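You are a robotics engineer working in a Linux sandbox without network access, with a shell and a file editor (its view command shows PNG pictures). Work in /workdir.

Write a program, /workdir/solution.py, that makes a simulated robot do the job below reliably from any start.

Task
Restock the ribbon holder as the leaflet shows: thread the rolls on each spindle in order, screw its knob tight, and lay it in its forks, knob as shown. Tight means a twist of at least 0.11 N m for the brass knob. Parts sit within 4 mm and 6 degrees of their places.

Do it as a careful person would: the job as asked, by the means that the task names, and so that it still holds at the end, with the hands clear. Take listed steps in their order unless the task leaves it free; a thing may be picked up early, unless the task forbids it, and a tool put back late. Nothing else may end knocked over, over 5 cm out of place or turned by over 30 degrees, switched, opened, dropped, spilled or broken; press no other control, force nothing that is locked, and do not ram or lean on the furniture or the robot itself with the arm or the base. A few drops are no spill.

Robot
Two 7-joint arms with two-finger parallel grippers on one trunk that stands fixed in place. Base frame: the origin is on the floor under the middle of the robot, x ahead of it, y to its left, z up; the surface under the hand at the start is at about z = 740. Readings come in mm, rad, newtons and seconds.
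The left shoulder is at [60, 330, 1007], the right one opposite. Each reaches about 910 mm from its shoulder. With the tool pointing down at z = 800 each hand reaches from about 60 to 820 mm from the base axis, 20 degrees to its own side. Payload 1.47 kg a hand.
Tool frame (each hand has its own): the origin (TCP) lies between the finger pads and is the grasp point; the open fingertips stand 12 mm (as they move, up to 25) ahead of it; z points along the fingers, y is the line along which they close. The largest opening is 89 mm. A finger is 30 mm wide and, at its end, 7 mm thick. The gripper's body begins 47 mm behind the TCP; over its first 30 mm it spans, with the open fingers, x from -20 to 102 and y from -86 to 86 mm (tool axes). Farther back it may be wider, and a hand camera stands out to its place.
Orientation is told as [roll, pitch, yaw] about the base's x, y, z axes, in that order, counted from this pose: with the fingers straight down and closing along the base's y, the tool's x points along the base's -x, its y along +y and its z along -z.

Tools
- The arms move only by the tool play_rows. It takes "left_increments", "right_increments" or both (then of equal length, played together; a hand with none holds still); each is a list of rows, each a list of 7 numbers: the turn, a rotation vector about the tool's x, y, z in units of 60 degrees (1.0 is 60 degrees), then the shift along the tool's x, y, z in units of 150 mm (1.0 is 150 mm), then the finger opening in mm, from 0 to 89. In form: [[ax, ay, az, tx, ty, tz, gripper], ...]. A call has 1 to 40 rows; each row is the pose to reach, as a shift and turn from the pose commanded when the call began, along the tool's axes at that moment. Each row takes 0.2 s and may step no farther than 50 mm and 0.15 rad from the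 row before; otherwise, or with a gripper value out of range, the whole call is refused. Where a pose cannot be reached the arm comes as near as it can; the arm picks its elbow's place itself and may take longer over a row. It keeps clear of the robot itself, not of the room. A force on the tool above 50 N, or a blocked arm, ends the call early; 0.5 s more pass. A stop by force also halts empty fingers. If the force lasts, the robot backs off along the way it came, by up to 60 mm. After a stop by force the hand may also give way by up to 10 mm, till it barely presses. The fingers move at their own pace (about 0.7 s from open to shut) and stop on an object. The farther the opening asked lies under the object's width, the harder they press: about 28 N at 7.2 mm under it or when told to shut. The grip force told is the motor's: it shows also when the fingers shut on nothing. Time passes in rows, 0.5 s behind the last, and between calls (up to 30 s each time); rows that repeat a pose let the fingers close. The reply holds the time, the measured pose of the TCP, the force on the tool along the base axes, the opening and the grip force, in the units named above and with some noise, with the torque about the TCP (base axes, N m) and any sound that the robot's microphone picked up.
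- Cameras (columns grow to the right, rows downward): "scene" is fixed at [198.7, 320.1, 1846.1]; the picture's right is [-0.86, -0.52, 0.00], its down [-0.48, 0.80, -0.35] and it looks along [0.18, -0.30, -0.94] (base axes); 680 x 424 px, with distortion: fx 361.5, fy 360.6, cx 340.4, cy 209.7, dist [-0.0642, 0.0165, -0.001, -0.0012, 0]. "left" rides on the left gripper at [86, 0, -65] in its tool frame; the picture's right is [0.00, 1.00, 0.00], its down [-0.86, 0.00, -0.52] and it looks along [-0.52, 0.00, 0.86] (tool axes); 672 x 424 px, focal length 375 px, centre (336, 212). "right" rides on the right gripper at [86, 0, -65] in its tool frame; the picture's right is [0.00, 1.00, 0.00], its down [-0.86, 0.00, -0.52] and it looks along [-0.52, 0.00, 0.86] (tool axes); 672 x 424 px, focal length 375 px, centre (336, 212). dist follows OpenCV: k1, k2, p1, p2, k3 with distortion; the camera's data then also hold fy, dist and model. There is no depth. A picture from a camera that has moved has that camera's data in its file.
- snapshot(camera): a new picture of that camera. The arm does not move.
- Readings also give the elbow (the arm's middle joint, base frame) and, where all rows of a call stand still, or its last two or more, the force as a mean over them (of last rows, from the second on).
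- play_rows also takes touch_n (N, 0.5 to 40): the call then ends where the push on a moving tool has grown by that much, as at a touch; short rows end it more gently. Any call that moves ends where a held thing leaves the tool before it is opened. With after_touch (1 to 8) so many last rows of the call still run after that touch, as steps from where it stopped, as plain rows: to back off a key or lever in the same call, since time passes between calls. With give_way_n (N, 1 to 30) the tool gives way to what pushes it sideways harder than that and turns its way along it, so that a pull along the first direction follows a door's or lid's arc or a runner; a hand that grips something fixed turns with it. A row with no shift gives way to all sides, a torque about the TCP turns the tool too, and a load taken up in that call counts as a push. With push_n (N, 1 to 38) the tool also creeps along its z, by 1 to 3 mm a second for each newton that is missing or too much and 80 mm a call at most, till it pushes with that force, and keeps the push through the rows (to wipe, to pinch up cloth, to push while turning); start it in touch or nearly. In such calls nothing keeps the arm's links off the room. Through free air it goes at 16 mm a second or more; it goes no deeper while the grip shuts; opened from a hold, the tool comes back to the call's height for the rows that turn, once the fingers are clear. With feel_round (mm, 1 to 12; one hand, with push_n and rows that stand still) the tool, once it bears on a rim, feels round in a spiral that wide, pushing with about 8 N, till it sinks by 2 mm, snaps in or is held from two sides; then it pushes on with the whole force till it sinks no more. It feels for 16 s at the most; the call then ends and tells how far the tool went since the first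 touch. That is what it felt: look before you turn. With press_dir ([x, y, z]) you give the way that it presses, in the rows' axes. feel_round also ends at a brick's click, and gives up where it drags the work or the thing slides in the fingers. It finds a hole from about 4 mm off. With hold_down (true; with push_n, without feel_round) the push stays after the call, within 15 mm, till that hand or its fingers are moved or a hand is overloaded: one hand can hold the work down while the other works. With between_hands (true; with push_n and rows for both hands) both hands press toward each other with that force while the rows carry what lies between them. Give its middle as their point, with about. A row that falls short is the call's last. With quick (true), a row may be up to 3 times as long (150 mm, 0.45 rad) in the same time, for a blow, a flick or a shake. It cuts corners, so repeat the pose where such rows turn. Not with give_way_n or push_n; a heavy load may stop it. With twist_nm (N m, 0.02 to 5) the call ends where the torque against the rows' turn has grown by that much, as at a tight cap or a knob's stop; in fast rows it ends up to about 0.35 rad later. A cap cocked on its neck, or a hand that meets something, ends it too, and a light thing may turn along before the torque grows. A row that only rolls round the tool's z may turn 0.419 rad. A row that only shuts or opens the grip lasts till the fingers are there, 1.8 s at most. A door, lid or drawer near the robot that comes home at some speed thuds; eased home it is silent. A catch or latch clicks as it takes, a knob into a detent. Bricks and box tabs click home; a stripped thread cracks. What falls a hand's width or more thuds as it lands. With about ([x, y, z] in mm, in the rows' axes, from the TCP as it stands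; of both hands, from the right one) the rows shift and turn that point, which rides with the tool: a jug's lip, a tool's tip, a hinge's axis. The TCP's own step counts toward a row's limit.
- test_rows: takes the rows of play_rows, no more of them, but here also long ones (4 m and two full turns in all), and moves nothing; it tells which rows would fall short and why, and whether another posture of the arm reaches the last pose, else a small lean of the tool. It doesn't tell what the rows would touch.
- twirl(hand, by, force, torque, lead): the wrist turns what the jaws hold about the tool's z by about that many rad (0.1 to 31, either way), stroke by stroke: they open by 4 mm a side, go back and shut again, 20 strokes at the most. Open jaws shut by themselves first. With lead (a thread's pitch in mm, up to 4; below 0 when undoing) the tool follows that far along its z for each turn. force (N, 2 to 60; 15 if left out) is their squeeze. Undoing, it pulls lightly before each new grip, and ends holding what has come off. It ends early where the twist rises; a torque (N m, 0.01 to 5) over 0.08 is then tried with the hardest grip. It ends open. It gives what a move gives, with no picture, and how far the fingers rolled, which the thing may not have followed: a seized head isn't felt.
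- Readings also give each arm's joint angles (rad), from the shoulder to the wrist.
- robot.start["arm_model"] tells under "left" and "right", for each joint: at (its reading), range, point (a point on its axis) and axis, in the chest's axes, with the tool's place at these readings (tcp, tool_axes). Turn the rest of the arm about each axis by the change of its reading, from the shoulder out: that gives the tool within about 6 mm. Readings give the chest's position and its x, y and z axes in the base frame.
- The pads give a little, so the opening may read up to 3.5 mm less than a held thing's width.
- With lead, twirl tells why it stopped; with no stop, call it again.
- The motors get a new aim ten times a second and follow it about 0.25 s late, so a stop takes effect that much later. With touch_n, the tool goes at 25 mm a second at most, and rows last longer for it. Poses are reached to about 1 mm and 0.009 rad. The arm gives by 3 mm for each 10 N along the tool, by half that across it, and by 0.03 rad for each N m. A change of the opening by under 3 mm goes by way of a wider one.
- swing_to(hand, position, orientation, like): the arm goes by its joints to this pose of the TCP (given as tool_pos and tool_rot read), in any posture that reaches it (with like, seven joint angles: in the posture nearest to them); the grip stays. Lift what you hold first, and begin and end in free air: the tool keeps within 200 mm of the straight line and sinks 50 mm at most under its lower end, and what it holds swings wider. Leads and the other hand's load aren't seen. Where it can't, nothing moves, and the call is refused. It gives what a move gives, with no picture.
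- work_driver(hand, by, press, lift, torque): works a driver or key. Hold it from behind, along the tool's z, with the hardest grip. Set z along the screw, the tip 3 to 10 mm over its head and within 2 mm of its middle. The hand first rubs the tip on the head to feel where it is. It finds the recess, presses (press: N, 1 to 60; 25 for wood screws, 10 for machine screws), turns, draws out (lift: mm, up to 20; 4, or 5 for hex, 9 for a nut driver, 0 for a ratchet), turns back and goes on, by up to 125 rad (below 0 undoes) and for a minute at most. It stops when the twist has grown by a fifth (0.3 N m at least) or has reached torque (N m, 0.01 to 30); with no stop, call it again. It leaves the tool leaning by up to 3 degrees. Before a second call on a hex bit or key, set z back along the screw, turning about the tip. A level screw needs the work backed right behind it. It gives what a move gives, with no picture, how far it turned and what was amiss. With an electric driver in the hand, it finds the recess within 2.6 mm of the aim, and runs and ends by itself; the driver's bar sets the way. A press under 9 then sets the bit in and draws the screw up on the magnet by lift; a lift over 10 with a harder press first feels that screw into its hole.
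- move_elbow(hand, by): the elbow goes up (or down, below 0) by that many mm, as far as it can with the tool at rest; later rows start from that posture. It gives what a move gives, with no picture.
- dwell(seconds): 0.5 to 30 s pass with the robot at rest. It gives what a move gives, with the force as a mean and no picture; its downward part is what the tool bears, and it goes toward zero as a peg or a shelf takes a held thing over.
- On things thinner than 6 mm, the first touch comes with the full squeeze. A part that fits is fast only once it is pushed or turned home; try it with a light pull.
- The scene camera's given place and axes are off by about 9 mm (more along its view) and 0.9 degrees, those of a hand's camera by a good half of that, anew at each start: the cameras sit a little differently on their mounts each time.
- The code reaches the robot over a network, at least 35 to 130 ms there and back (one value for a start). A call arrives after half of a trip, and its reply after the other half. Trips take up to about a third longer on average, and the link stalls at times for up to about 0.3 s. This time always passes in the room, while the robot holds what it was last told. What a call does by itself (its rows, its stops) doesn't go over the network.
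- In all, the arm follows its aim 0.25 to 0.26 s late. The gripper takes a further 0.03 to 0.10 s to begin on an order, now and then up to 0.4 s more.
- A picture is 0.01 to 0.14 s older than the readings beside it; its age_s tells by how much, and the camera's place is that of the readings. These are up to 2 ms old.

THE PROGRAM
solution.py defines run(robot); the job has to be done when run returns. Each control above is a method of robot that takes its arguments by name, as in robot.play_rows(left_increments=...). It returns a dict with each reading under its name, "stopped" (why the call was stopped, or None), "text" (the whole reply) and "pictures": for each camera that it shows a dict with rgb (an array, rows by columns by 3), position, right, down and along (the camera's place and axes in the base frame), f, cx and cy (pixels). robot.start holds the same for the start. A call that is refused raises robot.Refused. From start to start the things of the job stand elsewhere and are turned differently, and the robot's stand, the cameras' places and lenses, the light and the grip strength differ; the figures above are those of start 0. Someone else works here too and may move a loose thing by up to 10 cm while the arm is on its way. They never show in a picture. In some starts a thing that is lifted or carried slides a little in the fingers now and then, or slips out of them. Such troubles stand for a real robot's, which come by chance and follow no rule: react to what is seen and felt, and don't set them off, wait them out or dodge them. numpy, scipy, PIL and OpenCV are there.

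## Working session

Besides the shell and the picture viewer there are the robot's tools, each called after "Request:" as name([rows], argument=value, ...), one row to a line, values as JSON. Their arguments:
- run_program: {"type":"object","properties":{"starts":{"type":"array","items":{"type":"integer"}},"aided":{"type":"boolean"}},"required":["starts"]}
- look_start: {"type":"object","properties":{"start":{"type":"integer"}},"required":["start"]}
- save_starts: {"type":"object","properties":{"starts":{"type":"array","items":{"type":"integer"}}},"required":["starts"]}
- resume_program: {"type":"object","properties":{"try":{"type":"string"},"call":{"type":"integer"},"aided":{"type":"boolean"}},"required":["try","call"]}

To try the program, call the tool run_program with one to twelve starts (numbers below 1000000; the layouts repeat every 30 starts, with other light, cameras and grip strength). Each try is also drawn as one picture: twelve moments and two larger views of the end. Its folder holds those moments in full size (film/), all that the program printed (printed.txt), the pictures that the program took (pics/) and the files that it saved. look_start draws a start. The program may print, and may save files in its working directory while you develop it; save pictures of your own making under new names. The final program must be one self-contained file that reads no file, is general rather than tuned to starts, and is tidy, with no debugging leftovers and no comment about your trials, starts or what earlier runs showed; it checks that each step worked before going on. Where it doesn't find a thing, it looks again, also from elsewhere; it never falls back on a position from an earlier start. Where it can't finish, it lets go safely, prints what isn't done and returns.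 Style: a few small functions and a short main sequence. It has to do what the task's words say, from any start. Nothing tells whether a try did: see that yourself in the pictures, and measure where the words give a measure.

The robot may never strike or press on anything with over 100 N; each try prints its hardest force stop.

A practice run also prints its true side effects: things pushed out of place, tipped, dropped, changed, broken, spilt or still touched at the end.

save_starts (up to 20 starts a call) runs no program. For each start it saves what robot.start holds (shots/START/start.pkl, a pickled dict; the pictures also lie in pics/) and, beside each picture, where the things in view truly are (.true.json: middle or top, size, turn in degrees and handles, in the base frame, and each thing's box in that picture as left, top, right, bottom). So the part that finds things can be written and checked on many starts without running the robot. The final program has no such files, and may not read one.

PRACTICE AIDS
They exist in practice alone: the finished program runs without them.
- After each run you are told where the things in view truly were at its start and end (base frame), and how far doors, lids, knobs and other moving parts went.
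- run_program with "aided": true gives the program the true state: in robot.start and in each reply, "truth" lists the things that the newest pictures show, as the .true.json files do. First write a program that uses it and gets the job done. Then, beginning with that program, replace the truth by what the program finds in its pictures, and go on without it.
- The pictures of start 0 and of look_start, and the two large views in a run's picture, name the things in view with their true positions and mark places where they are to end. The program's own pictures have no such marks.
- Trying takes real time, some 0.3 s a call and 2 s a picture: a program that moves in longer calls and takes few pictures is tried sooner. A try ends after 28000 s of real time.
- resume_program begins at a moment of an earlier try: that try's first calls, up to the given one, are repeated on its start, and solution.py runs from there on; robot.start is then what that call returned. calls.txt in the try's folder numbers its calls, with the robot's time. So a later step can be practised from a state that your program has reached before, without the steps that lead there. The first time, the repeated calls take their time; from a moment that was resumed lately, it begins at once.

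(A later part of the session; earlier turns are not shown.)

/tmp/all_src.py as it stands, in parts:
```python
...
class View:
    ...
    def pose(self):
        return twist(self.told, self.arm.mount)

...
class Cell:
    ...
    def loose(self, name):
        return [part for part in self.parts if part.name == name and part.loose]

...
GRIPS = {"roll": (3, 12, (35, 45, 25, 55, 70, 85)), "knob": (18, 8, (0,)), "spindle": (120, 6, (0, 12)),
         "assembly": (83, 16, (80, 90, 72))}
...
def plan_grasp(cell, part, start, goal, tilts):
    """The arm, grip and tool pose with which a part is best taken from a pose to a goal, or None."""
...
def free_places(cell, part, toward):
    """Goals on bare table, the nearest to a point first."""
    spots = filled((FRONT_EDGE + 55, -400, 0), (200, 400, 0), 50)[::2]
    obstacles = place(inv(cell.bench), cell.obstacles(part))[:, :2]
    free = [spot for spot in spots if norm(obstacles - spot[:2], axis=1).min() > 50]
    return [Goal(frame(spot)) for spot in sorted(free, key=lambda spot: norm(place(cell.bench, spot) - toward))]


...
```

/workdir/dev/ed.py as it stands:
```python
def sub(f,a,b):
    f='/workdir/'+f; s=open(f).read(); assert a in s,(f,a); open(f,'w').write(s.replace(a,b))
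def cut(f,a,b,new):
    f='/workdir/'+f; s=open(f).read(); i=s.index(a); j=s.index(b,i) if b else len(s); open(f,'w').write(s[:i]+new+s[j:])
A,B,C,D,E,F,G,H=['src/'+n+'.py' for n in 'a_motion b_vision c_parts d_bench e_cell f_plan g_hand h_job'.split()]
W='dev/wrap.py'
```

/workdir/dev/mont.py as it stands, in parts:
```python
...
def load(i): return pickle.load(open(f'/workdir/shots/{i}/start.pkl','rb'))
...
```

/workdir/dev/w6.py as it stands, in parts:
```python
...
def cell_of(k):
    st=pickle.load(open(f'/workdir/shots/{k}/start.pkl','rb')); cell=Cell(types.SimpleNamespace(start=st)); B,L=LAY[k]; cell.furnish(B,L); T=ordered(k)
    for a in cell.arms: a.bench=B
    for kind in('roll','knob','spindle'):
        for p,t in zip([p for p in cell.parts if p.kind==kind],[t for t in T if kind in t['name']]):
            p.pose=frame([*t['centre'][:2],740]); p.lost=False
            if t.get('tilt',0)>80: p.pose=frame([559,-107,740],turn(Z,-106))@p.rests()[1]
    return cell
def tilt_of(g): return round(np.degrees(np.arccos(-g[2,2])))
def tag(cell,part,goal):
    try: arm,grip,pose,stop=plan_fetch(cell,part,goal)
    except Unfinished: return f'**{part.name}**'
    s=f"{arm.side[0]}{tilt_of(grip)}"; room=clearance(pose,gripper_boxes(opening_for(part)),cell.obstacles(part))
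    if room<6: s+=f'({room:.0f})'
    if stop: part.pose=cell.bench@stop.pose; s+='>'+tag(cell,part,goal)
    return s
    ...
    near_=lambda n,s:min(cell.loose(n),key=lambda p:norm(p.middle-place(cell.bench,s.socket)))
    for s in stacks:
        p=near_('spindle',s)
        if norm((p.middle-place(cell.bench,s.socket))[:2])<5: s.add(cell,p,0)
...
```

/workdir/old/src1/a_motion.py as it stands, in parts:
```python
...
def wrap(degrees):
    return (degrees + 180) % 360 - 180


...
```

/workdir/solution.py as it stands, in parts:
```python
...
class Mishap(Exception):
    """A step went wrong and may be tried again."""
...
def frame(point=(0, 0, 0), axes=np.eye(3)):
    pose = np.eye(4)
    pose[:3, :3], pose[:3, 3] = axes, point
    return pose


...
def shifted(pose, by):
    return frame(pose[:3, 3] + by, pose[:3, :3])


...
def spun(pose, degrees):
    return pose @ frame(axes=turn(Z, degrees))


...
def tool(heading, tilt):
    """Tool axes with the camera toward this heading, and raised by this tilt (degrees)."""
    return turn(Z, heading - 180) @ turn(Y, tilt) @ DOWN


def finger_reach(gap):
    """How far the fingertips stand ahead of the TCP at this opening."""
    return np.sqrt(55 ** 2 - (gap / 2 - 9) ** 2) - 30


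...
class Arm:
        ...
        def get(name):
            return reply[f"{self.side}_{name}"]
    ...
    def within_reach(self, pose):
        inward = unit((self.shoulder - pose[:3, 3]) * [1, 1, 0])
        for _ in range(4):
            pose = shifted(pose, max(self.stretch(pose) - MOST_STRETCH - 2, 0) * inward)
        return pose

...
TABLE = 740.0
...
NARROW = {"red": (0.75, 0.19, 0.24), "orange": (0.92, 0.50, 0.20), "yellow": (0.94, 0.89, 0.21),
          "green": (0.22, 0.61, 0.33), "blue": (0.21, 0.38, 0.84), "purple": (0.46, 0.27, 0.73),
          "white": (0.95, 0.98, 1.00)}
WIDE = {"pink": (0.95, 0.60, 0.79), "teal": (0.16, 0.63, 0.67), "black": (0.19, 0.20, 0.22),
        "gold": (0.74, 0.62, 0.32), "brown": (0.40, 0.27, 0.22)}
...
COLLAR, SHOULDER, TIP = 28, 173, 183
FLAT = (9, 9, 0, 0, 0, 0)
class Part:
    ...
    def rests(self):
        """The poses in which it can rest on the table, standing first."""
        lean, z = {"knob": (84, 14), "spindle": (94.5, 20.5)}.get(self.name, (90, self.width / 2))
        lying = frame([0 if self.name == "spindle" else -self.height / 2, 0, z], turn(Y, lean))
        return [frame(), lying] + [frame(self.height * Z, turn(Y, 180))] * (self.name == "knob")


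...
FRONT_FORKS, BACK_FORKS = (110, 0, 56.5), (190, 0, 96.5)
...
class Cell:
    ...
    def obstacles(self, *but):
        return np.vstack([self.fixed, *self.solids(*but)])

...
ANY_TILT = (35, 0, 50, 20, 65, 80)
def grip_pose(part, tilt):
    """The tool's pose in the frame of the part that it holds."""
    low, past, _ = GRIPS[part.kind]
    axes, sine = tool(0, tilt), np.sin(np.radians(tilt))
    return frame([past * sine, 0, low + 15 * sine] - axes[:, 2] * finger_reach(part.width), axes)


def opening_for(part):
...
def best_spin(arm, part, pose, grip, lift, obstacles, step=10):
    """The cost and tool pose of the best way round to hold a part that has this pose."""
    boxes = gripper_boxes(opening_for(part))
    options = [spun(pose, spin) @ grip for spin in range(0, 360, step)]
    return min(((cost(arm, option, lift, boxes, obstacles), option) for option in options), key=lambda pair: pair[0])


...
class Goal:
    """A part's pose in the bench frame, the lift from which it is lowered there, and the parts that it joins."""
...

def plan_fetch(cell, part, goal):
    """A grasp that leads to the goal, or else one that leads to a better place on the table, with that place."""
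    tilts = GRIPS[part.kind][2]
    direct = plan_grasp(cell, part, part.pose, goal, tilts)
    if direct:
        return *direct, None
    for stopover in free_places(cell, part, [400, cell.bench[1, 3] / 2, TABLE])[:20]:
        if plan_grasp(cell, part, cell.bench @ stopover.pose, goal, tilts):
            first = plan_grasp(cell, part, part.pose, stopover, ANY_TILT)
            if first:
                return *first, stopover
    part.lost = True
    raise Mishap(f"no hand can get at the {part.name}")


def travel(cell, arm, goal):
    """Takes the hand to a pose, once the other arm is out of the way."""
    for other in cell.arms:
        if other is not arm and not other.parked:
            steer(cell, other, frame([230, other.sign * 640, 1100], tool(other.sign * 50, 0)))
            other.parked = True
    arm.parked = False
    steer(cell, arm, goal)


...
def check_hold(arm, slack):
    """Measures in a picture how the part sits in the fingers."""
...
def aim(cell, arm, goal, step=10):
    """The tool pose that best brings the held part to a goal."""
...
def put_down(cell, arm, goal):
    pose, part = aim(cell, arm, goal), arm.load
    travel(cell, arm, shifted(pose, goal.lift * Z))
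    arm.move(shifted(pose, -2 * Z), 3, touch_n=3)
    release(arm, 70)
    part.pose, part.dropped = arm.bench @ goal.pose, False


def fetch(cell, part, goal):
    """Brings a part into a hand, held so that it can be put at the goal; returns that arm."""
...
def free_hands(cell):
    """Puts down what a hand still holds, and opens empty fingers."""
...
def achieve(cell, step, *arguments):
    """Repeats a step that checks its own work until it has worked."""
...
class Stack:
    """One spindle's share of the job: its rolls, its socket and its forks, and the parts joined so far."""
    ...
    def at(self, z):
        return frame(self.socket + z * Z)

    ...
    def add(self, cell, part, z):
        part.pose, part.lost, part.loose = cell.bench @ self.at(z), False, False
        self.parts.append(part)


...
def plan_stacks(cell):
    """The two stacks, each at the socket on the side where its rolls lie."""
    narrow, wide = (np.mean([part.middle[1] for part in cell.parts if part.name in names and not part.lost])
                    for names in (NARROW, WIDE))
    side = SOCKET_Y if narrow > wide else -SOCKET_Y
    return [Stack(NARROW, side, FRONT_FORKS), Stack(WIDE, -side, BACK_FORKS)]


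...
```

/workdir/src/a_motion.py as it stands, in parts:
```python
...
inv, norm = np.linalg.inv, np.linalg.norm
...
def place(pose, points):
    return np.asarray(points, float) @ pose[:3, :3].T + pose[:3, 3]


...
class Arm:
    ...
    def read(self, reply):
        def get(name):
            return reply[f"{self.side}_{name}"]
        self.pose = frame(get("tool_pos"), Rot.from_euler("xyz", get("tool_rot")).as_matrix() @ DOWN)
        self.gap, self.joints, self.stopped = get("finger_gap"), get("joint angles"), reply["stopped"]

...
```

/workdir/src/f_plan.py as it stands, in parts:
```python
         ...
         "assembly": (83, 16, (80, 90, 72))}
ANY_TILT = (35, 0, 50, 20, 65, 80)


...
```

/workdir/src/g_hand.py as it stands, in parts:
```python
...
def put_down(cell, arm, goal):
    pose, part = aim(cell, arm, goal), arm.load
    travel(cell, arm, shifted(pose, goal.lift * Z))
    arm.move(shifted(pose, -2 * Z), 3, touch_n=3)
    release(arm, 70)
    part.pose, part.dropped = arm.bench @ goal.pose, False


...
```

```bash
cd /workdir/dev; sed -i 's/except Unfinished: return/except (Unfinished,Mishap): return/' w6.py; (python3 w6.py $(seq 4 9)) > /tmp/p1.txt 2>&1 & cd /workdir/dev; (python3 w6.py $(seq 10 14)) > /tmp/p2.txt 2>&1; wait; cat /tmp/p1.txt /tmp/p2.txt; cat > t1.py <<'E'
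from w6 import *
cell=cell_of(4)
for p in cell.parts: print(p.name,place(inv(cell.bench),p.pose[:3,3]),p.pose[:2,3])
E
python3 t1.py; grep -h "plan_fetch knob" ../runs/*_start{4,34,64}/log.txt
```

```text
4 [620  70] Sl0 Sr12 | l45 l35 l35 l35 l35 l35 l35 K**knob** Ll90 | r35 r35 r35 r35 r35 Kl0 Ll90 27s
5 [470 -30] Sl0 Sr0 | l35 l35 l35 l35 l35 l35 l35 Kr0(5) Ll80 | r35 r35 r35 r35 r35 Kl0 Ll80 11s
6 [420  70] Sl0 Sl12 | l35 l35 l35 l35 l35 l45 l35 Kl0 Ll80 | r35 r35 r35 r35 r35 Kl0 Ll80 10s
7 [570  20] Sl0 Sl0 | l35 l35 l35 l35 l45 l35 l35 Kl0 Ll90 | r35 r35 r35 r35 r35 Kl0 Ll90 11s
8 [520 -30] Sr0 Sr0 | l35 l35 l35 l35 l35 l35 l35 Kr35>r0 Ll90 | r35 l35 r35 r35 r35 Kr0 Lr80 12s
9 [520 120] Sl0 Sr0 | l35 l35 l35 l35 l35 l35 l35 Kl0 Ll80 | r35 r35 r45 r35 r35 Kl0 Ll80 10s
10 [520  20] Sr0 Sl0 | l35 l35 l35 l35 l35 l35 l35 Kl0 Ll80 | r35 r35 r35 r35 r35 Kl0 Ll90 12s
11 [520  20] Sr0 | l35 l35 l35 l35 l35 l35 l35 Kl0(5) Ll80 | r35 l35 r35 r35 r35 Kr0 Ll90 14s
12 [470  70] Sl0 Sl0 | l35 l35 l35 l35 l35 l35 l35 Kr50(2)>l0 Ll80 | r35 r35 r35 r35 r35 Kl0 Ll80 12s
13 [570  70] Sl0 | l35 l35 l35 l35 l35 l35 l35 Kl0 Ll80 | r35 r35 r35 r35 r35 Kl35>l0 Ll80 12s
14 [570 120] Sl12 Sr12 | l35 l35 l35 l35 l35 r35 l35 Kl0 Ll80 | r35 l35 r35 r35 r35 Kl0 Ll90 10s
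red [255. 359.   0.] [875. 429.]
orange [-26. 253.   0.] [594. 323.]
yellow [143. 216.   0.] [763. 286.]
green [-48. 414.   0.] [572. 484.]
blue [162. 330.   0.] [782. 400.]
purple [-101.   21.    0.] [519.  91.]
white [ 61. 283.   0.] [681. 353.]
pink [  48. -424.    0.] [ 668. -354.]
teal [ 134. -296.    0.] [ 754. -226.]
black [  81. -215.    0.] [ 701. -145.]
gold [  -2. -195.    0.] [ 618. -125.]
brown [-106. -137.    0.] [514. -67.]
knob [ 49. 132.   0.] [669. 202.]
knob [48. 21.  0.] [668.  91.]
spindle [ 74. 193.   0.] [694. 263.]
spindle [ -38. -321.    0.] [ 582. -251.]
    plan_fetch knob left tilt 0 polar [ 653.4  -21.5 -224.4    0.     0.    21.5] stretch 578 stopover None
    plan_fetch knob left tilt 0 polar [ 622.8  -12.  -224.4    0.     0.    52. ] stretch 547 stopover None
    plan_fetch knob left tilt 0 polar [ 508.2  -11.1 -224.4    0.     0.    31.1] stretch 433 stopover None
    plan_fetch knob left tilt 0 polar [ 652.4  -21.4 -224.4    0.     0.    31.4] stretch 577 stopover None
    plan_fetch knob left tilt 0 polar [ 622.6  -11.9 -224.4    0.     0.    51.9] stretch 547 stopover None
    plan_fetch knob left tilt 0 polar [ 507.6  -10.8 -224.4    0.     0.    30.9] stretch 432 stopover None
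```

```bash
cd /workdir/dev; python3 - <<'E'
s=open('w6.py').read()
s=s.replace("""    for s in stacks:
        if not s.parts:""","""    for knob in cell.loose('knob'):
        if any(norm(knob.pose[:3, 3] - place(cell.bench, stack.socket)) < 90 for stack in stacks):
            places = [goal for goal in free_places(cell, knob, knob.middle) if norm(goal.pose[:2, 3] / [95, 190]) > 1]
            goal = next((goal for goal in places if plan_grasp(cell, knob, knob.pose, goal, GRIPS['knob'][2])), None)
            o.append('A'+(tag(cell,knob,goal) if goal else '--'))
            if goal: knob.pose=cell.bench@goal.pose
    for s in stacks:
        if not s.parts:""")
open('w6.py','w').write(s)
E
(python3 w6.py 4 8 11) > /tmp/p1.txt 2>&1 & cd /workdir/dev; (python3 w6.py 12 20 5) > /tmp/p2.txt 2>&1; wait; cat /tmp/p1.txt /tmp/p2.txt
```

```text
4 [620  70] Al0(4) Sl0 Sr12 | l45 l35 l35 l35 l35 l35 l35 Kl0 Ll90 | r35 r35 r35 r35 r35 Kl0 Ll90 9s
8 [520 -30] Ar0 Ar0 Sr0 Sr0 | l35 l35 l35 l35 l35 l35 l35 Kr0 Ll90 | r35 l35 r35 r35 r35 Kr0 Lr80 11s
11 [520  20] Ar0(5) Sr0 | l35 l35 l35 l35 l35 l35 l35 Kl0 Ll80 | r35 r35 r35 r35 r35 Kr0 Ll90 12s
12 [470  70] Al0 Sl0 Sl0 | l35 l35 l35 l35 l35 l35 l35 Kl0 Ll80 | r35 r35 r35 r35 r35 Kl0 Ll80 11s
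20 [570 120] Al0(4) Sl0 Sl0 | l35 l35 l35 l35 l35 l35 l35 Kl0 Ll80 | r35 r35 r35 r35 r35 Kr0 Ll90 10s
5 [470 -30] Ar0 Sl0 Sr0 | l35 l35 l35 l35 l35 l35 l35 Kr0 Ll80 | r35 r35 r35 r35 r35 Kl0 Ll80 11s
```

```bash
cd /workdir; for f in runs/0{17,18,19,20,21}_*/log.txt; do grep -B2 "slipped out" $f | sed "s/^/$(basename $(dirname $f)) /" | sed 's/F \[[^]]*\]//; s/q \[[^]]*\]//' | cut -c1-250; done | grep -v "^.* --"
```

```text
017_start21 95 t216 l move<take<fetch<thread_roll 4 [413.9, 514.4, 794.9]  gap 51.6  
017_start21 96 t220 l fly<travel<thread_roll 20 [480.9, 328.5, 1016.9]  gap 0.1  stopped in row 14 (left hand): the held thing left the tool; the commanded pose is now the measured one heard: thud
017_start21 !!! thread_roll: the red slipped out of the fingers
018_start43     best_trace spindle [-0.3  1.   0.   0.   0.   2.9] 0.71 at [482.6 179.8 764.5]
018_start43 43 t111 l fly<travel<seat_spindle 6 [570.6, 125.3, 927.8]  gap 0.0  stopped in row 6 (left hand): the held thing left the tool; the commanded pose is now the measured one
018_start43 !!! seat_spindle: the spindle slipped out of the fingers
019_start72     best_trace spindle [-0.5  0.5  0.  -0.   0.   1.6] 0.79 at [365.5 190.1 765.5]
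019_start72 75 t171 l fly<seat_spindle 8 [446.0, 176.8, 948.3]  gap 0.0  ez 1305 stopped in row 7 (left hand): the held thing left the tool; the commanded pose is now the measured one
019_start72 !!! seat_spindle: the spindle slipped out of the fingers
020_start76 279 t735 r move<take<fetch<thread_roll 5 [568.1, -211.0, 794.2]  gap 58.0  ez 1263 
020_start76 280 t738 r fly<thread_roll 17 [537.2, -102.5, 1016.8]  gap 0.0  ez 1302 stopped in row 11 (right hand): the held thing left the tool; the commanded pose is now the measured one heard: thud
020_start76 !!! thread_roll: the black slipped out of the fingers
021_start70 112 t244 l move<take<fetch<thread_roll 5 [450.3, 367.3, 795.2]  gap 51.8  ez 1257 
021_start70 113 t248 l fly<thread_roll 24 [500.7, 259.9, 1016.0]  gap 0.0  ez 1300 stopped in row 14 (left hand): the held thing left the tool; the commanded pose is now the measured one heard: thud
021_start70 !!! thread_roll: the red slipped out of the fingers
021_start81 58 t142 l move<take<fetch<seat_spindle 5 [464.3, 281.9, 908.7]  gap 13.3  ez 1303 
021_start81 59 t144 l fly<seat_spindle 20 [465.7, 273.7, 1107.8]  gap 0.0  ez 1305 stopped in row 7 (left hand): the held thing left the tool; the commanded pose is now the measured one
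021_start81 !!! seat_spindle: the spindle slipped out of the fingers
021_start81 132 t293 l move<take<fetch<thread_roll 5 [369.6, 373.4, 794.2]  gap 51.8  ez 1271 
021_start81 133 t297 l fly<thread_roll 19 [459.4, 223.7, 1015.7]  gap 0.0  ez 1303 stopped in row 16 (left hand): the held thing left the tool; the commanded pose is now the measured one heard: thud
021_start81 !!! thread_roll: the yellow slipped out of the fingers
021_start89 203 t431 l move<take<fetch<thread_roll 5 [719.6, 393.0, 795.6]  gap 52.1  ez 1203 
021_start89 204 t434 l fly<thread_roll 20 [616.9, 265.7, 1018.3]  gap 0.1  ez 1297 stopped in row 13 (left hand): the held thing left the tool; the commanded pose is now the measured one heard: thud
021_start89 !!! thread_roll: the white slipped out of the fingers
```

```bash
cd /workdir/dev; cat > inject.py <<'E'

# ======== dev fault injection
_DROPS = dict(@DROPS@)
_plain_play = Arm.play
def _play(self, poses, **o):
    if self.load and _DROPS.get(self.load.kind, 0) > 0 and _sys._getframe(1).f_code.co_name == 'fly' and len(poses) > 9 and _armed(self):
        rng = np.random.default_rng(int(abs(self.pose[:3, 3]).sum() * 1000))
        k = int(rng.integers(max(4, len(poses) // 3), len(poses) - 4))
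        _DROPS[self.load.kind] -= 1; self.load.injected = True
        _plain_play(self, poses[:k])
        load, self.load, self.opening = self.load, None, self.load.width + 12
        _plain_play(self, poses[k:k + 2] + [poses[k + 1]])
        self.load, self.opening = load, 0
        return _plain_play(self, [self.pose] * 2)
    return _plain_play(self, poses, **o)
def _armed(arm):
    names = [f.name for f in traceback.extract_stack()]
    return 'put_down' not in names and not getattr(arm.load, 'injected', False)
Arm.play = _play
if '@MODE@' == 'knob':
    def _carry(cell, stack, knob, attempt):
        goal = Goal(stack.at(TIP - 3), 12, stack.parts)
        arm = fetch(cell, knob, goal)
        travel(cell, arm, arm.within_reach(shifted(aim(cell, arm, goal), 55 * Z)))
        check_hold(arm, FLAT)
        places = [g for g in free_places(cell, knob, place(cell.bench, [-60, -250 * arm.sign * -1, 0]))]
        put_down(cell, arm, next(g for g in places if best_spin(arm, knob, arm.bench @ g.pose, inv(arm.in_hand), 25, cell.obstacles())[0] < np.inf))
        knob.injected = False; print('carried')
    def restock(cell):
        achieve(cell, survey)
        stacks = plan_stacks(cell)
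        for k in range(6):
            knobs = cell.loose('knob')
            if not knobs: break
            knob = knobs[k % len(knobs)]
            try: achieve(cell, _carry, stacks[k % 2], knob)
            except Unfinished as e:
                print('FAILED', e); free_hands(cell); knob.loose = False
E
cat > mk_inject.sh <<'E'
#!/bin/sh
cd /workdir; (cat src/*.py dev/wrap.py; sed "s/@DROPS@/$2/; s/@MODE@/$1/" dev/inject.py) > solution.py; python3 -m py_compile solution.py
E
chmod +x mk_inject.sh
cat > e.py <<'E'
from ed import *
sub(F,'''    low, past, _ = GRIPS[part.kind]
    axes, sine = tool(0, tilt), np.sin(np.radians(tilt))
    return frame([past * sine, 0, low + 15 * sine] - axes[:, 2] * finger_reach(part.width), axes)
''','''    low, past, _ = GRIPS[part.kind]
    axes, sine = tool(0, tilt), np.sin(np.radians(tilt))
    tips = [past * sine, 0, low + 15 * sine] if tilt <= 90 else [15 * sine, 0, part.height - 3 - 15 * sine]
    return frame(tips - axes[:, 2] * finger_reach(part.width), axes)
''')
cut(F,'def plan_fetch','def travel','''def plan_fetch(cell, part, goal):
    """A grasp that leads to the goal, or else one that leads to a better place on the table, with that place.
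    A part that stands on its head is laid on its side first."""
    tilts, headstand = GRIPS[part.kind][2], part.pose[2, 2] < -0.95
    direct = plan_grasp(cell, part, part.pose, goal, tilts)
    if direct:
        return *direct, None
    stopovers = free_places(cell, part, [400, cell.bench[1, 3] / 2, TABLE])[:20]
    if headstand:
        stopovers = [Goal(spun(spot.pose, yaw) @ part.rests()[1]) for spot in stopovers[:5] for yaw in (0, 90, -90)]
    for stopover in stopovers:
        if headstand or plan_grasp(cell, part, cell.bench @ stopover.pose, goal, tilts):
            first = plan_grasp(cell, part, part.pose, stopover, (135, 125, 145) if headstand else ANY_TILT)
            if first:
                return *first, stopover
    part.lost = True
    raise Mishap(f"no hand can get at the {part.name}")


''')
E
python3 e.py; cat > t1.py <<'E'
from w6 import *
rng=np.random.default_rng(1)
for k in (0,2,7,19):
  for rest in (2,1,1):
    cell=cell_of(k); s=Stack(NARROW,55,FRONT_FORKS); p=cell.loose('knob')[0]
    sp=cell.loose('spindle'); s.add(cell,sp[0],0); Stack(WIDE,-55,BACK_FORKS).add(cell,sp[1],0)
    spots=free_places(cell,p,cell.bench[:3,3])[:25]; g=spots[rng.integers(25)]
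    p.pose=spun(cell.bench@g.pose,rng.uniform(0,360))@p.rests()[rest]; t0=time.time()
    print(k,rest,p.middle,p.pose[:3,2],tag(cell,p,Goal(s.at(TIP-3),12,s.parts)),round(time.time()-t0),flush=True)
E
python3 t1.py
```

```text
0 2 [ 489.3 -191.8  756.5] [ 0. -0. -1.] **knob** 5
0 1 [ 532.8 -191.8  755.7] [0.6 0.8 0.1] r80>l0 2
0 1 [620.  325.8 755.7] [-0.4  0.9  0.1] l65>l0 2
2 2 [ 632.9 -232.9  756.5] [-0.  0. -1.] **knob** 5
2 1 [502.2 378.8 755.7] [-0.8  0.5  0.1] l65>l0 1
2 1 [ 720.1 -185.9  755.7] [-0.9 -0.3  0.1] **knob** 9
7 2 [552.1 278.8 756.5] [ 0. -0. -1.] **knob** 4
7 1 [465.1  43.6 755.7] [-1.  -0.2  0.1] l50>l0 2Traceback (most recent call last):
  File "/workdir/dev/t1.py", line 7, in <module>
    spots=free_places(cell,p,cell.bench[:3,3])[:25]; g=spots[rng.integers(25)]
                                                       ~~~~~^^^^^^^^^^^^^^^^^^
IndexError: list index out of range
```

```bash
cd /workdir/dev; cat > e.py <<'E'
from ed import *
sub(F,'''    tips = [past * sine, 0, low + 15 * sine] if tilt <= 90 else [15 * sine, 0, part.height - 3 - 15 * sine]
''','''    tips = [past * sine, 0, low + 15 * abs(sine)] if tilt <= 90 else [14 * sine, 0, part.height - 3 - 15 * sine]
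''')
sub(F,'''ANY_TILT = (35, 0, 50, 20, 65, 80)
''','''UPRIGHT_TILTS, TURNING_TILTS = (35, 0, 50, 20, 65, 80), (135, 125, -90)  # for setting it upright, or on its side
''')
cut(F,'def plan_fetch','def travel','''def plan_fetch(cell, part, goal):
    """A grasp that leads to the goal, or else one that leads to a better place on the table, with that place:
    upright if that can be done, else on its side."""
    tilts = GRIPS[part.kind][2]
    direct = plan_grasp(cell, part, part.pose, goal, tilts)
    if direct:
        return *direct, None
    spots = free_places(cell, part, [400, cell.bench[1, 3] / 2, TABLE])[:20]
    for spot in spots:
        if plan_grasp(cell, part, cell.bench @ spot.pose, goal, tilts):
            first = plan_grasp(cell, part, part.pose, spot, UPRIGHT_TILTS)
            if first:
                return *first, spot
    for pose in [] if part.standing else [spun(spot.pose, yaw) for spot in spots[:6] for yaw in (0, 90, -90)]:
        aside = Goal(shifted(pose @ part.rests()[1], 7 * Z))
        first = plan_grasp(cell, part, part.pose, aside, TURNING_TILTS)
        if first:
            return *first, aside
    part.lost = True
    raise Mishap(f"no hand can get at the {part.name}")


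''')
sub(G,'''    part.pose, part.dropped = arm.bench @ goal.pose, False
''','''    part.pose, part.dropped = arm.bench @ goal.pose, not part.standing
''')
E
python3 e.py; sed -i 's/g=spots\[rng.integers(25)\]/g=spots[rng.integers(len(spots))]/' t1.py; sed -i 's/def tag(cell,part,goal):/def tag(cell,part,goal,d=0):\n    if d>4: return "LOOP"/; s/s+=.>.+tag(cell,part,goal)/part.pose[2,3]-=7*(not part.standing); s+=">"+tag(cell,part,goal,d+1)/' w6.py; python3 t1.py
```

```text
0 2 [ 489.3 -191.8  756.5] [ 0. -0. -1.] **knob** 23
0 1 [ 532.8 -191.8  755.7] [0.6 0.8 0.1] r80>l0 1
0 1 [620.  325.8 755.7] [-0.4  0.9  0.1] l65>l0 1
2 2 [ 632.9 -232.9  756.5] [-0.  0. -1.] **knob** 14
2 1 [502.2 378.8 755.7] [-0.8  0.5  0.1] l65>l0 1
2 1 [ 720.1 -185.9  755.7] [-0.9 -0.3  0.1] r90>r80(6)>l0 10
7 2 [465.   90.6 756.5] [ 0. -0. -1.] **knob** 20
7 1 [465.1  43.6 755.7] [-1.  -0.2  0.1] l50>l0 2
7 1 [ 770.  -332.9  755.7] [ 0.2 -1.   0.1] r80>l0 1
19 2 [ 458.6 -288.8  756.5] [-0.  0. -1.] **knob** 25
19 1 [ 545.7 -194.8  755.7] [0.7 0.7 0.1] r80>l0 2
19 1 [545.8 275.8 755.7] [-0.8  0.6  0.1] l65>l0 2
```

```bash
cd /workdir/dev; cat > e.py <<'E'
from ed import *
sub(F,'''    tips = [past * sine, 0, low + 15 * abs(sine)] if tilt <= 90 else [14 * sine, 0, part.height - 3 - 15 * sine]
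    return frame(tips - axes[:, 2] * finger_reach(part.width), axes)
''','''    z = low + 15 * abs(sine) if abs(tilt) <= 90 else part.height - 2 - 15 * abs(sine)
    return frame([past * sine, 0, z] - axes[:, 2] * finger_reach(part.width), axes)
''')
sub(F,"(135, 125, -90)","(-120, -110, -90)")
E
python3 e.py; python3 t1.py
```

```text
0 2 [ 489.3 -191.8  756.5] [ 0. -0. -1.] r120>r80>l0 22
0 1 [ 532.8 -191.8  755.7] [0.6 0.8 0.1] r80>l0 1
0 1 [620.  325.8 755.7] [-0.4  0.9  0.1] l65>l0 2
2 2 [ 632.9 -232.9  756.5] [-0.  0. -1.] r120>r80(6)>l0 11
2 1 [502.2 378.8 755.7] [-0.8  0.5  0.1] l65>l0 1
2 1 [ 720.1 -185.9  755.7] [-0.9 -0.3  0.1] r90>r80(6)>l0 11
7 2 [465.   90.6 756.5] [ 0. -0. -1.] r120>r80>l0 14
7 1 [465.1  43.6 755.7] [-1.  -0.2  0.1] l50>l0 2
7 1 [ 770.  -332.9  755.7] [ 0.2 -1.   0.1] r80>l0 1
19 2 [ 458.6 -288.8  756.5] [-0.  0. -1.] r120>r80(6)>l0 19
19 1 [ 545.7 -194.8  755.7] [0.7 0.7 0.1] r80>l0 1
19 1 [545.8 275.8 755.7] [-0.8  0.6  0.1] l65>l0 2
```

```bash
cd /workdir; dev/mk_inject.sh knob "knob=99"
```

```text
(no output)
```

Request:
run_program(starts=[60,61,62,67,71,79], aided=true)

```text
start 60: the program ran to its end; ended at 1629 s after 720 calls; force stops 0; side effects: ribbon knob1 was dropped, not set down; ribbon knob0 was dropped, not set down; picture: runs/022_start60/film.png
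truly, at the start (base frame, mm): silver spindle middle [421.0, 174.0, 831.0], turned -72.0 degrees; narrow ribbon roll middle [409.0, 483.0, 750.0], turned -150.0 degrees; narrow ribbon roll middle [562.0, 467.0, 750.0], turned 133.0 degrees; narrow ribbon roll middle [349.0, 281.0, 750.0], turned -5.0 degrees; narrow ribbon roll middle [654.0, 210.0, 750.0], turned 17.0 degrees; narrow ribbon roll middle [313.0, 397.0, 750.0], turned 120.0 degrees; narrow ribbon roll middle [513.0, 248.0, 750.0], turned 142.0 degrees; narrow ribbon roll middle [442.0, 337.0, 750.0], turned -155.0 degrees; silver spindle middle [317.0, 51.0, 831.0], turned -171.0 degrees; wide ribbon roll middle [437.0, -389.0, 754.0], turned -125.0 degrees; wide ribbon roll middle [376.0, -279.0, 754.0], turned 11.0 degrees; wide ribbon roll middle [654.0, -141.0, 754.0], turned -142.0 degrees; wide ribbon roll middle [673.0, -291.0, 754.0], turned -149.0 degrees; wide ribbon roll middle [386.0, -164.0, 754.0], turned 8.0 degrees; brass knob middle [463.0, -140.0, 756.0], turned 121.0 degrees; brass knob middle [499.0, -291.0, 756.0], turned 2.0 degrees
truly, at the end (base frame, mm): silver spindle middle [421.0, 174.0, 831.0], turned -72.0 degrees; narrow ribbon roll middle [409.0, 483.0, 750.0], turned -150.0 degrees; narrow ribbon roll middle [562.0, 467.0, 750.0], turned 133.0 degrees; narrow ribbon roll middle [349.0, 281.0, 750.0], turned -5.0 degrees; narrow ribbon roll middle [654.0, 210.0, 750.0], turned 17.0 degrees; narrow ribbon roll middle [313.0, 397.0, 750.0], turned 120.0 degrees; narrow ribbon roll middle [513.0, 248.0, 750.0], turned 142.0 degrees; narrow ribbon roll middle [442.0, 337.0, 750.0], turned -155.0 degrees; silver spindle middle [317.0, 51.0, 831.0], turned -171.0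 degrees; wide ribbon roll middle [437.0, -389.0, 754.0], turned -125.0 degrees; wide ribbon roll middle [376.0, -279.0, 754.0], turned 11.0 degrees; wide ribbon roll middle [654.0, -141.0, 754.0], turned -142.0 degrees; wide ribbon roll middle [673.0, -291.0, 754.0], turned -149.0 degrees; wide ribbon roll middle [386.0, -164.0, 754.0], turned 8.0 degrees; brass knob middle [443.0, -326.0, 756.0], turned -66.0 degrees; brass knob middle [581.0, -164.0, 756.0], turned 149.0 degrees
[39 t98] _carry: the knob slipped out of the fingers
[62 t135] carried
[79 t158] _carry: the knob slipped out of the fingers
[95 t211] _carry: the fingers met something over the knob
[139 t335] _carry: there is no room round the knob
[145 t355] _carry: there is no room round the knob
[151 t393] _carry: there is no room round the knob
[151 t393] FAILED _carry failed again and again
[172 t435] _carry: the knob slipped out of the fingers
[215 t520] _carry: the knob has shifted in the fingers
[238 t558] carried
[252 t579] _carry: the knob slipped out of the fingers
[462 t1050] _carry: the knob could not be picked up
[702 t1589] _carry: the knob could not be picked up
^^^^^^^^^^^^^^^^^^^^^^^^^^^^^^^^^^^^^^^^^^^^^^^^^^^^^^^^^^^^^^^^^^^^^^^^^^^
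  File "solution.py", line 730, in look_at
    return arm.look()
           ~~~~~~~~^^
  File "solution.py", line 223, in look
    return View(self.robot.snapshot(camera=self.side)["pictures"][self.side], self)
                ~~~~~~~~~~~~~~~~~~~^^^^^^^^^^^^^^^^^^
  File "solution.py", line 1396, in call
    if s.n > 720: raise RuntimeError('dev cap')
                  ^^^^^^^^^^^^^^^^^^^^^^^^^^^^^
RuntimeError: dev cap

end 721 1628.5

start 61: the program ran to its end; ended at 879 s after 418 calls; force stops 0; side effects: none; picture: runs/022_start61/film.png
truly, at the start (base frame, mm): silver spindle middle [528.0, -222.0, 831.0], turned 88.0 degrees; narrow ribbon roll middle [433.0, 311.0, 750.0], turned 118.0 degrees; narrow ribbon roll middle [536.0, 208.0, 750.0], turned -15.0 degrees; narrow ribbon roll middle [682.0, 199.0, 750.0], turned -27.0 degrees; narrow ribbon roll middle [432.0, 195.0, 750.0], turned 91.0 degrees; narrow ribbon roll middle [680.0, 318.0, 750.0], turned 56.0 degrees; narrow ribbon roll middle [406.0, 111.0, 750.0], turned 86.0 degrees; narrow ribbon roll middle [580.0, 304.0, 750.0], turned 176.0 degrees; silver spindle middle [488.0, -149.0, 831.0], turned 20.0 degrees; wide ribbon roll middle [495.0, -328.0, 754.0], turned 42.0 degrees; wide ribbon roll middle [647.0, -174.0, 754.0], turned 62.0 degrees; wide ribbon roll middle [403.0, -221.0, 754.0], turned 132.0 degrees; wide ribbon roll middle [361.0, -41.0, 754.0], turned 3.0 degrees; wide ribbon roll middle [664.0, -333.0, 754.0], turned -36.0 degrees; brass knob middle [338.0, 166.0, 756.0], turned 48.0 degrees; brass knob middle [422.0, -133.0, 756.0], turned 39.0 degrees
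truly, at the end (base frame, mm): silver spindle middle [528.0, -222.0, 831.0], turned 88.0 degrees; narrow ribbon roll middle [433.0, 311.0, 750.0], turned 118.0 degrees; narrow ribbon roll middle [536.0, 208.0, 750.0], turned -15.0 degrees; narrow ribbon roll middle [682.0, 199.0, 750.0], turned -27.0 degrees; narrow ribbon roll middle [432.0, 195.0, 750.0], turned 91.0 degrees; narrow ribbon roll middle [680.0, 318.0, 750.0], turned 56.0 degrees; narrow ribbon roll middle [406.0, 111.0, 750.0], turned 86.0 degrees; narrow ribbon roll middle [580.0, 304.0, 750.0], turned 176.0 degrees; silver spindle middle [486.0, -168.0, 831.0], turned 17.0 degrees; wide ribbon roll middle [495.0, -328.0, 754.0], turned 42.0 degrees; wide ribbon roll middle [647.0, -174.0, 754.0], turned 62.0 degrees; wide ribbon roll middle [403.0, -221.0, 754.0], turned 132.0 degrees; wide ribbon roll middle [361.0, -43.0, 754.0], turned 4.0 degrees; wide ribbon roll middle [664.0, -333.0, 754.0], turned -36.0 degrees; brass knob middle [385.0, -3.0, 756.0], turned 74.0 degrees; plastic plant pot middle [920.0, 500.0, 800.0], turned -90.0 degrees
[39 t100] _carry: the knob slipped out of the fingers
[94 t239] _carry: the fingers did not close on the knob
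[133 t328] carried
[148 t360] _carry: the knob slipped out of the fingers
[181 t426] _carry: no hand can get at the knob
[187 t454] _carry: no hand can get at the knob
[193 t479] _carry: no hand can get at the knob
[199 t509] _carry: no hand can get at the knob
[199 t509] FAILED _carry failed again and again
[210 t552] _carry: the fingers did not close on the knob
[231 t583] _carry: the knob slipped out of the fingers
[294 t682] _carry: the knob could not be picked up
[356 t782] _carry: the knob could not be picked up
[418 t879] _carry: the knob could not be picked up
[418 t879] FAILED _carry failed again and again
end 418 879.1

start 62: the program ran to its end; ended at 300 s after 154 calls; force stops 0; side effects: none; picture: runs/022_start62/film.png
truly, at the start (base frame, mm): silver spindle middle [679.0, 425.0, 831.0], turned 24.0 degrees; narrow ribbon roll middle [577.0, 355.0, 750.0], turned -41.0 degrees; narrow ribbon roll middle [693.0, 513.0, 750.0], turned 121.0 degrees; narrow ribbon roll middle [538.0, 487.0, 750.0], turned 6.0 degrees; narrow ribbon roll middle [433.0, 269.0, 750.0], turned -94.0 degrees; narrow ribbon roll middle [545.0, 585.0, 750.0], turned -58.0 degrees; narrow ribbon roll middle [448.0, 582.0, 750.0], turned -112.0 degrees; narrow ribbon roll middle [411.0, 356.0, 750.0], turned 70.0 degrees; silver spindle middle [420.0, 176.0, 831.0], turned 143.0 degrees; wide ribbon roll middle [485.0, -61.0, 754.0], turned 123.0 degrees; wide ribbon roll middle [569.0, -61.0, 754.0], turned -90.0 degrees; wide ribbon roll middle [677.0, -74.0, 754.0], turned 69.0 degrees; wide ribbon roll middle [547.0, -291.0, 754.0], turned 125.0 degrees; wide ribbon roll middle [441.0, -184.0, 754.0], turned 50.0 degrees; brass knob middle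 [676.0, 304.0, 756.0], turned 66.0 degrees; brass knob middle [401.0, -50.0, 756.0], turned 155.0 degrees
truly, at the end (base frame, mm): silver spindle middle [679.0, 425.0, 831.0], turned 24.0 degrees; narrow ribbon roll middle [577.0, 355.0, 750.0], turned -41.0 degrees; narrow ribbon roll middle [693.0, 513.0, 750.0], turned 121.0 degrees; narrow ribbon roll middle [538.0, 487.0, 750.0], turned 6.0 degrees; narrow ribbon roll middle [433.0, 269.0, 750.0], turned -94.0 degrees; narrow ribbon roll middle [545.0, 585.0, 750.0], turned -58.0 degrees; narrow ribbon roll middle [448.0, 582.0, 750.0], turned -112.0 degrees; narrow ribbon roll middle [409.0, 356.0, 750.0], turned 70.0 degrees; silver spindle middle [420.0, 176.0, 831.0], turned 143.0 degrees; wide ribbon roll middle [485.0, -61.0, 754.0], turned 123.0 degrees; wide ribbon roll middle [569.0, -61.0, 754.0], turned -90.0 degrees; wide ribbon roll middle [677.0, -74.0, 754.0], turned 69.0 degrees; wide ribbon roll middle [547.0, -291.0, 754.0], turned 125.0 degrees; wide ribbon roll middle [441.0, -184.0, 754.0], turned 50.0 degrees; brass knob middle [446.0, 371.0, 756.0], turned 165.0 degrees; brass knob middle [369.0, 40.0, 756.0], turned -114.0 degrees
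[42 t101] _carry: the knob slipped out of the fingers
[108 t214] FAILED the knob is nowhere to be seen
[121 t236] _carry: the knob slipped out of the fingers
[154 t300] FAILED the knob is nowhere to be seen
end 154 299.5

start 67: the program ran to its end; ended at 468 s after 224 calls; force stops 0; side effects: ribbon knob1 was dropped, not set down; ribbon knob0 was dropped, not set down; picture: runs/022_start67/film.png
truly, at the start (base frame, mm): silver spindle middle [443.0, 359.0, 831.0], turned -22.0 degrees; narrow ribbon roll middle [639.0, 476.0, 750.0], turned -6.0 degrees; narrow ribbon roll middle [606.0, 365.0, 750.0], turned -176.0 degrees; narrow ribbon roll middle [724.0, 223.0, 750.0], turned 38.0 degrees; narrow ribbon roll middle [618.0, 207.0, 750.0], turned -19.0 degrees; narrow ribbon roll middle [855.0, 256.0, 750.0], turned -140.0 degrees; narrow ribbon roll middle [475.0, 200.0, 750.0], turned -97.0 degrees; narrow ribbon roll middle [713.0, 353.0, 750.0], turned -6.0 degrees; silver spindle middle [566.0, 281.0, 831.0], turned 108.0 degrees; wide ribbon roll middle [666.0, -379.0, 754.0], turned -117.0 degrees; wide ribbon roll middle [515.0, -191.0, 754.0], turned 46.0 degrees; wide ribbon roll middle [700.0, -276.0, 754.0], turned 112.0 degrees; wide ribbon roll middle [505.0, -318.0, 754.0], turned -149.0 degrees; wide ribbon roll middle [630.0, -135.0, 754.0], turned 2.0 degrees; brass knob middle [481.0, 424.0, 756.0], turned -110.0 degrees; brass knob middle [441.0, -61.0, 756.0], turned 21.0 degrees
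truly, at the end (base frame, mm): silver spindle middle [443.0, 359.0, 831.0], turned -22.0 degrees; narrow ribbon roll middle [639.0, 476.0, 750.0], turned -6.0 degrees; narrow ribbon roll middle [606.0, 365.0, 750.0], turned -176.0 degrees; narrow ribbon roll middle [724.0, 223.0, 750.0], turned 38.0 degrees; narrow ribbon roll middle [618.0, 207.0, 750.0], turned -19.0 degrees; narrow ribbon roll middle [855.0, 256.0, 750.0], turned -140.0 degrees; narrow ribbon roll middle [475.0, 200.0, 750.0], turned -97.0 degrees; narrow ribbon roll middle [713.0, 353.0, 750.0], turned -6.0 degrees; silver spindle middle [566.0, 281.0, 831.0], turned 108.0 degrees; wide ribbon roll middle [666.0, -379.0, 754.0], turned -117.0 degrees; wide ribbon roll middle [515.0, -191.0, 754.0], turned 46.0 degrees; wide ribbon roll middle [700.0, -276.0, 754.0], turned 112.0 degrees; wide ribbon roll middle [505.0, -318.0, 754.0], turned -149.0 degrees; wide ribbon roll middle [630.0, -135.0, 754.0], turned 2.0 degrees; brass knob middle [569.0, -35.0, 760.0], turned -112.0 degrees; brass knob middle [857.0, 92.0, 756.0], turned 5.0 degrees
[42 t102] _carry: the knob slipped out of the fingers
[53 t131] _carry: there is no room round the knob
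[71 t166] carried
[84 t188] _carry: the knob slipped out of the fingers
[116 t241] FAILED the knob is nowhere to be seen
[132 t269] _carry: the knob slipped out of the fingers
[157 t311] carried
[171 t331] _carry: the knob slipped out of the fingers
[205 t393] _carry: no hand can get at the knob
[212 t422] _carry: no hand can get at the knob
[218 t444] _carry: no hand can get at the knob
[224 t468] _carry: no hand can get at the knob
[224 t468] FAILED _carry failed again and again
end 224 467.6

start 71: the program ran to its end; ended at 596 s after 225 calls; force stops 0; side effects: ribbon knob1 on the floor; picture: runs/022_start71/film.png
truly, at the start (base frame, mm): silver spindle middle [663.0, -147.0, 831.0], turned 62.0 degrees; narrow ribbon roll middle [600.0, 326.0, 750.0], turned 11.0 degrees; narrow ribbon roll middle [497.0, 244.0, 750.0], turned -54.0 degrees; narrow ribbon roll middle [483.0, 453.0, 750.0], turned -167.0 degrees; narrow ribbon roll middle [593.0, 233.0, 750.0], turned 105.0 degrees; narrow ribbon roll middle [805.0, 204.0, 750.0], turned -88.0 degrees; narrow ribbon roll middle [418.0, 81.0, 750.0], turned -26.0 degrees; narrow ribbon roll middle [686.0, 239.0, 750.0], turned -2.0 degrees; silver spindle middle [520.0, -35.0, 835.0], turned -90.0 degrees; wide ribbon roll middle [568.0, -278.0, 754.0], turned -89.0 degrees; wide ribbon roll middle [450.0, -141.0, 754.0], turned -94.0 degrees; wide ribbon roll middle [516.0, -367.0, 754.0], turned -22.0 degrees; wide ribbon roll middle [423.0, -47.0, 754.0], turned 22.0 degrees; wide ribbon roll middle [575.0, -156.0, 754.0], turned -83.0 degrees; brass knob middle [580.0, -53.0, 756.0], turned -65.0 degrees; brass knob middle [384.0, -136.0, 756.0], turned -100.0 degrees
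truly, at the end (base frame, mm): silver spindle middle [663.0, -147.0, 831.0], turned 62.0 degrees; narrow ribbon roll middle [600.0, 326.0, 750.0], turned 11.0 degrees; narrow ribbon roll middle [497.0, 244.0, 750.0], turned -54.0 degrees; narrow ribbon roll middle [483.0, 453.0, 750.0], turned -167.0 degrees; narrow ribbon roll middle [593.0, 233.0, 750.0], turned 105.0 degrees; narrow ribbon roll middle [805.0, 204.0, 750.0], turned -88.0 degrees; narrow ribbon roll middle [418.0, 81.0, 750.0], turned -26.0 degrees; narrow ribbon roll middle [686.0, 239.0, 750.0], turned -2.0 degrees; silver spindle middle [520.0, -35.0, 835.0], turned -90.0 degrees; wide ribbon roll middle [568.0, -278.0, 754.0], turned -89.0 degrees; wide ribbon roll middle [450.0, -141.0, 754.0], turned -94.0 degrees; wide ribbon roll middle [516.0, -367.0, 754.0], turned -22.0 degrees; wide ribbon roll middle [423.0, -47.0, 754.0], turned 22.0 degrees; wide ribbon roll middle [575.0, -156.0, 754.0], turned -83.0 degrees; brass knob middle [574.0, -69.0, 755.0], turned -76.0 degrees
[39 t93] _carry: the knob slipped out of the fingers
[72 t157] _carry: no hand can get at the knob
[78 t194] _carry: no hand can get at the knob
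[110 t284] _carry: no hand can get at the knob
[142 t379] FAILED the knob is nowhere to be seen
[154 t400] _carry: the knob slipped out of the fingers
[187 t464] _carry: no hand can get at the knob
[193 t503] _carry: no hand can get at the knob
[225 t596] FAILED the knob is nowhere to be seen
end 225 596.2

start 79: the program ran to its end; ended at 437 s after 225 calls; force stops 0; side effects: ribbon knob0 on the floor; ribbon knob1 was dropped, not set down; ribbon knob0 was dropped, not set down; picture: runs/022_start79/film.png
truly, at the start (base frame, mm): silver spindle middle [453.0, 58.0, 831.0], turned 75.0 degrees; narrow ribbon roll middle [487.0, 191.0, 750.0], turned -104.0 degrees; narrow ribbon roll middle [437.0, 418.0, 750.0], turned -59.0 degrees; narrow ribbon roll middle [587.0, 359.0, 750.0], turned 73.0 degrees; narrow ribbon roll middle [447.0, 308.0, 750.0], turned 117.0 degrees; narrow ribbon roll middle [588.0, 188.0, 750.0], turned -17.0 degrees; narrow ribbon roll middle [573.0, 99.0, 750.0], turned -104.0 degrees; narrow ribbon roll middle [714.0, 179.0, 750.0], turned -29.0 degrees; silver spindle middle [439.0, -244.0, 831.0], turned 47.0 degrees; wide ribbon roll middle [678.0, -274.0, 754.0], turned -47.0 degrees; wide ribbon roll middle [429.0, -40.0, 754.0], turned 115.0 degrees; wide ribbon roll middle [443.0, -140.0, 754.0], turned 139.0 degrees; wide ribbon roll middle [554.0, -357.0, 754.0], turned -5.0 degrees; wide ribbon roll middle [694.0, -408.0, 754.0], turned 158.0 degrees; brass knob middle [409.0, 214.0, 756.0], turned 58.0 degrees; brass knob middle [529.0, -268.0, 756.0], turned 94.0 degrees
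truly, at the end (base frame, mm): silver spindle middle [453.0, 58.0, 831.0], turned 75.0 degrees; narrow ribbon roll middle [487.0, 191.0, 750.0], turned -104.0 degrees; narrow ribbon roll middle [437.0, 418.0, 750.0], turned -59.0 degrees; narrow ribbon roll middle [587.0, 359.0, 750.0], turned 73.0 degrees; narrow ribbon roll middle [447.0, 308.0, 750.0], turned 117.0 degrees; narrow ribbon roll middle [588.0, 188.0, 750.0], turned -17.0 degrees; narrow ribbon roll middle [573.0, 99.0, 750.0], turned -104.0 degrees; narrow ribbon roll middle [714.0, 179.0, 750.0], turned -29.0 degrees; silver spindle middle [439.0, -244.0, 831.0], turned 47.0 degrees; wide ribbon roll middle [678.0, -274.0, 754.0], turned -47.0 degrees; wide ribbon roll middle [429.0, -40.0, 754.0], turned 115.0 degrees; wide ribbon roll middle [443.0, -140.0, 754.0], turned 139.0 degrees; wide ribbon roll middle [556.0, -362.0, 754.0], turned -4.0 degrees; wide ribbon roll middle [694.0, -408.0, 754.0], turned 158.0 degrees; brass knob middle [537.0, -312.0, 756.0], turned -126.0 degrees; leaflet middle [864.0, -164.0, 873.0], turned -84.0 degrees
[34 t87] _carry: the fingers did not close on the knob
[53 t116] _carry: the knob slipped out of the fingers
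[64 t131] _carry: there is no room round the knob
[68 t150] _carry: there is no room round the knob
[72 t156] _carry: there is no room round the knob
[72 t156] FAILED _carry failed again and again
[86 t179] _carry: the knob slipped out of the fingers
[124 t255] carried
[137 t274] _carry: the knob slipped out of the fingers
[178 t355] carried
[192 t374] _carry: the knob slipped out of the fingers
[225 t437] FAILED the knob is nowhere to be seen
end 225 437.2
```

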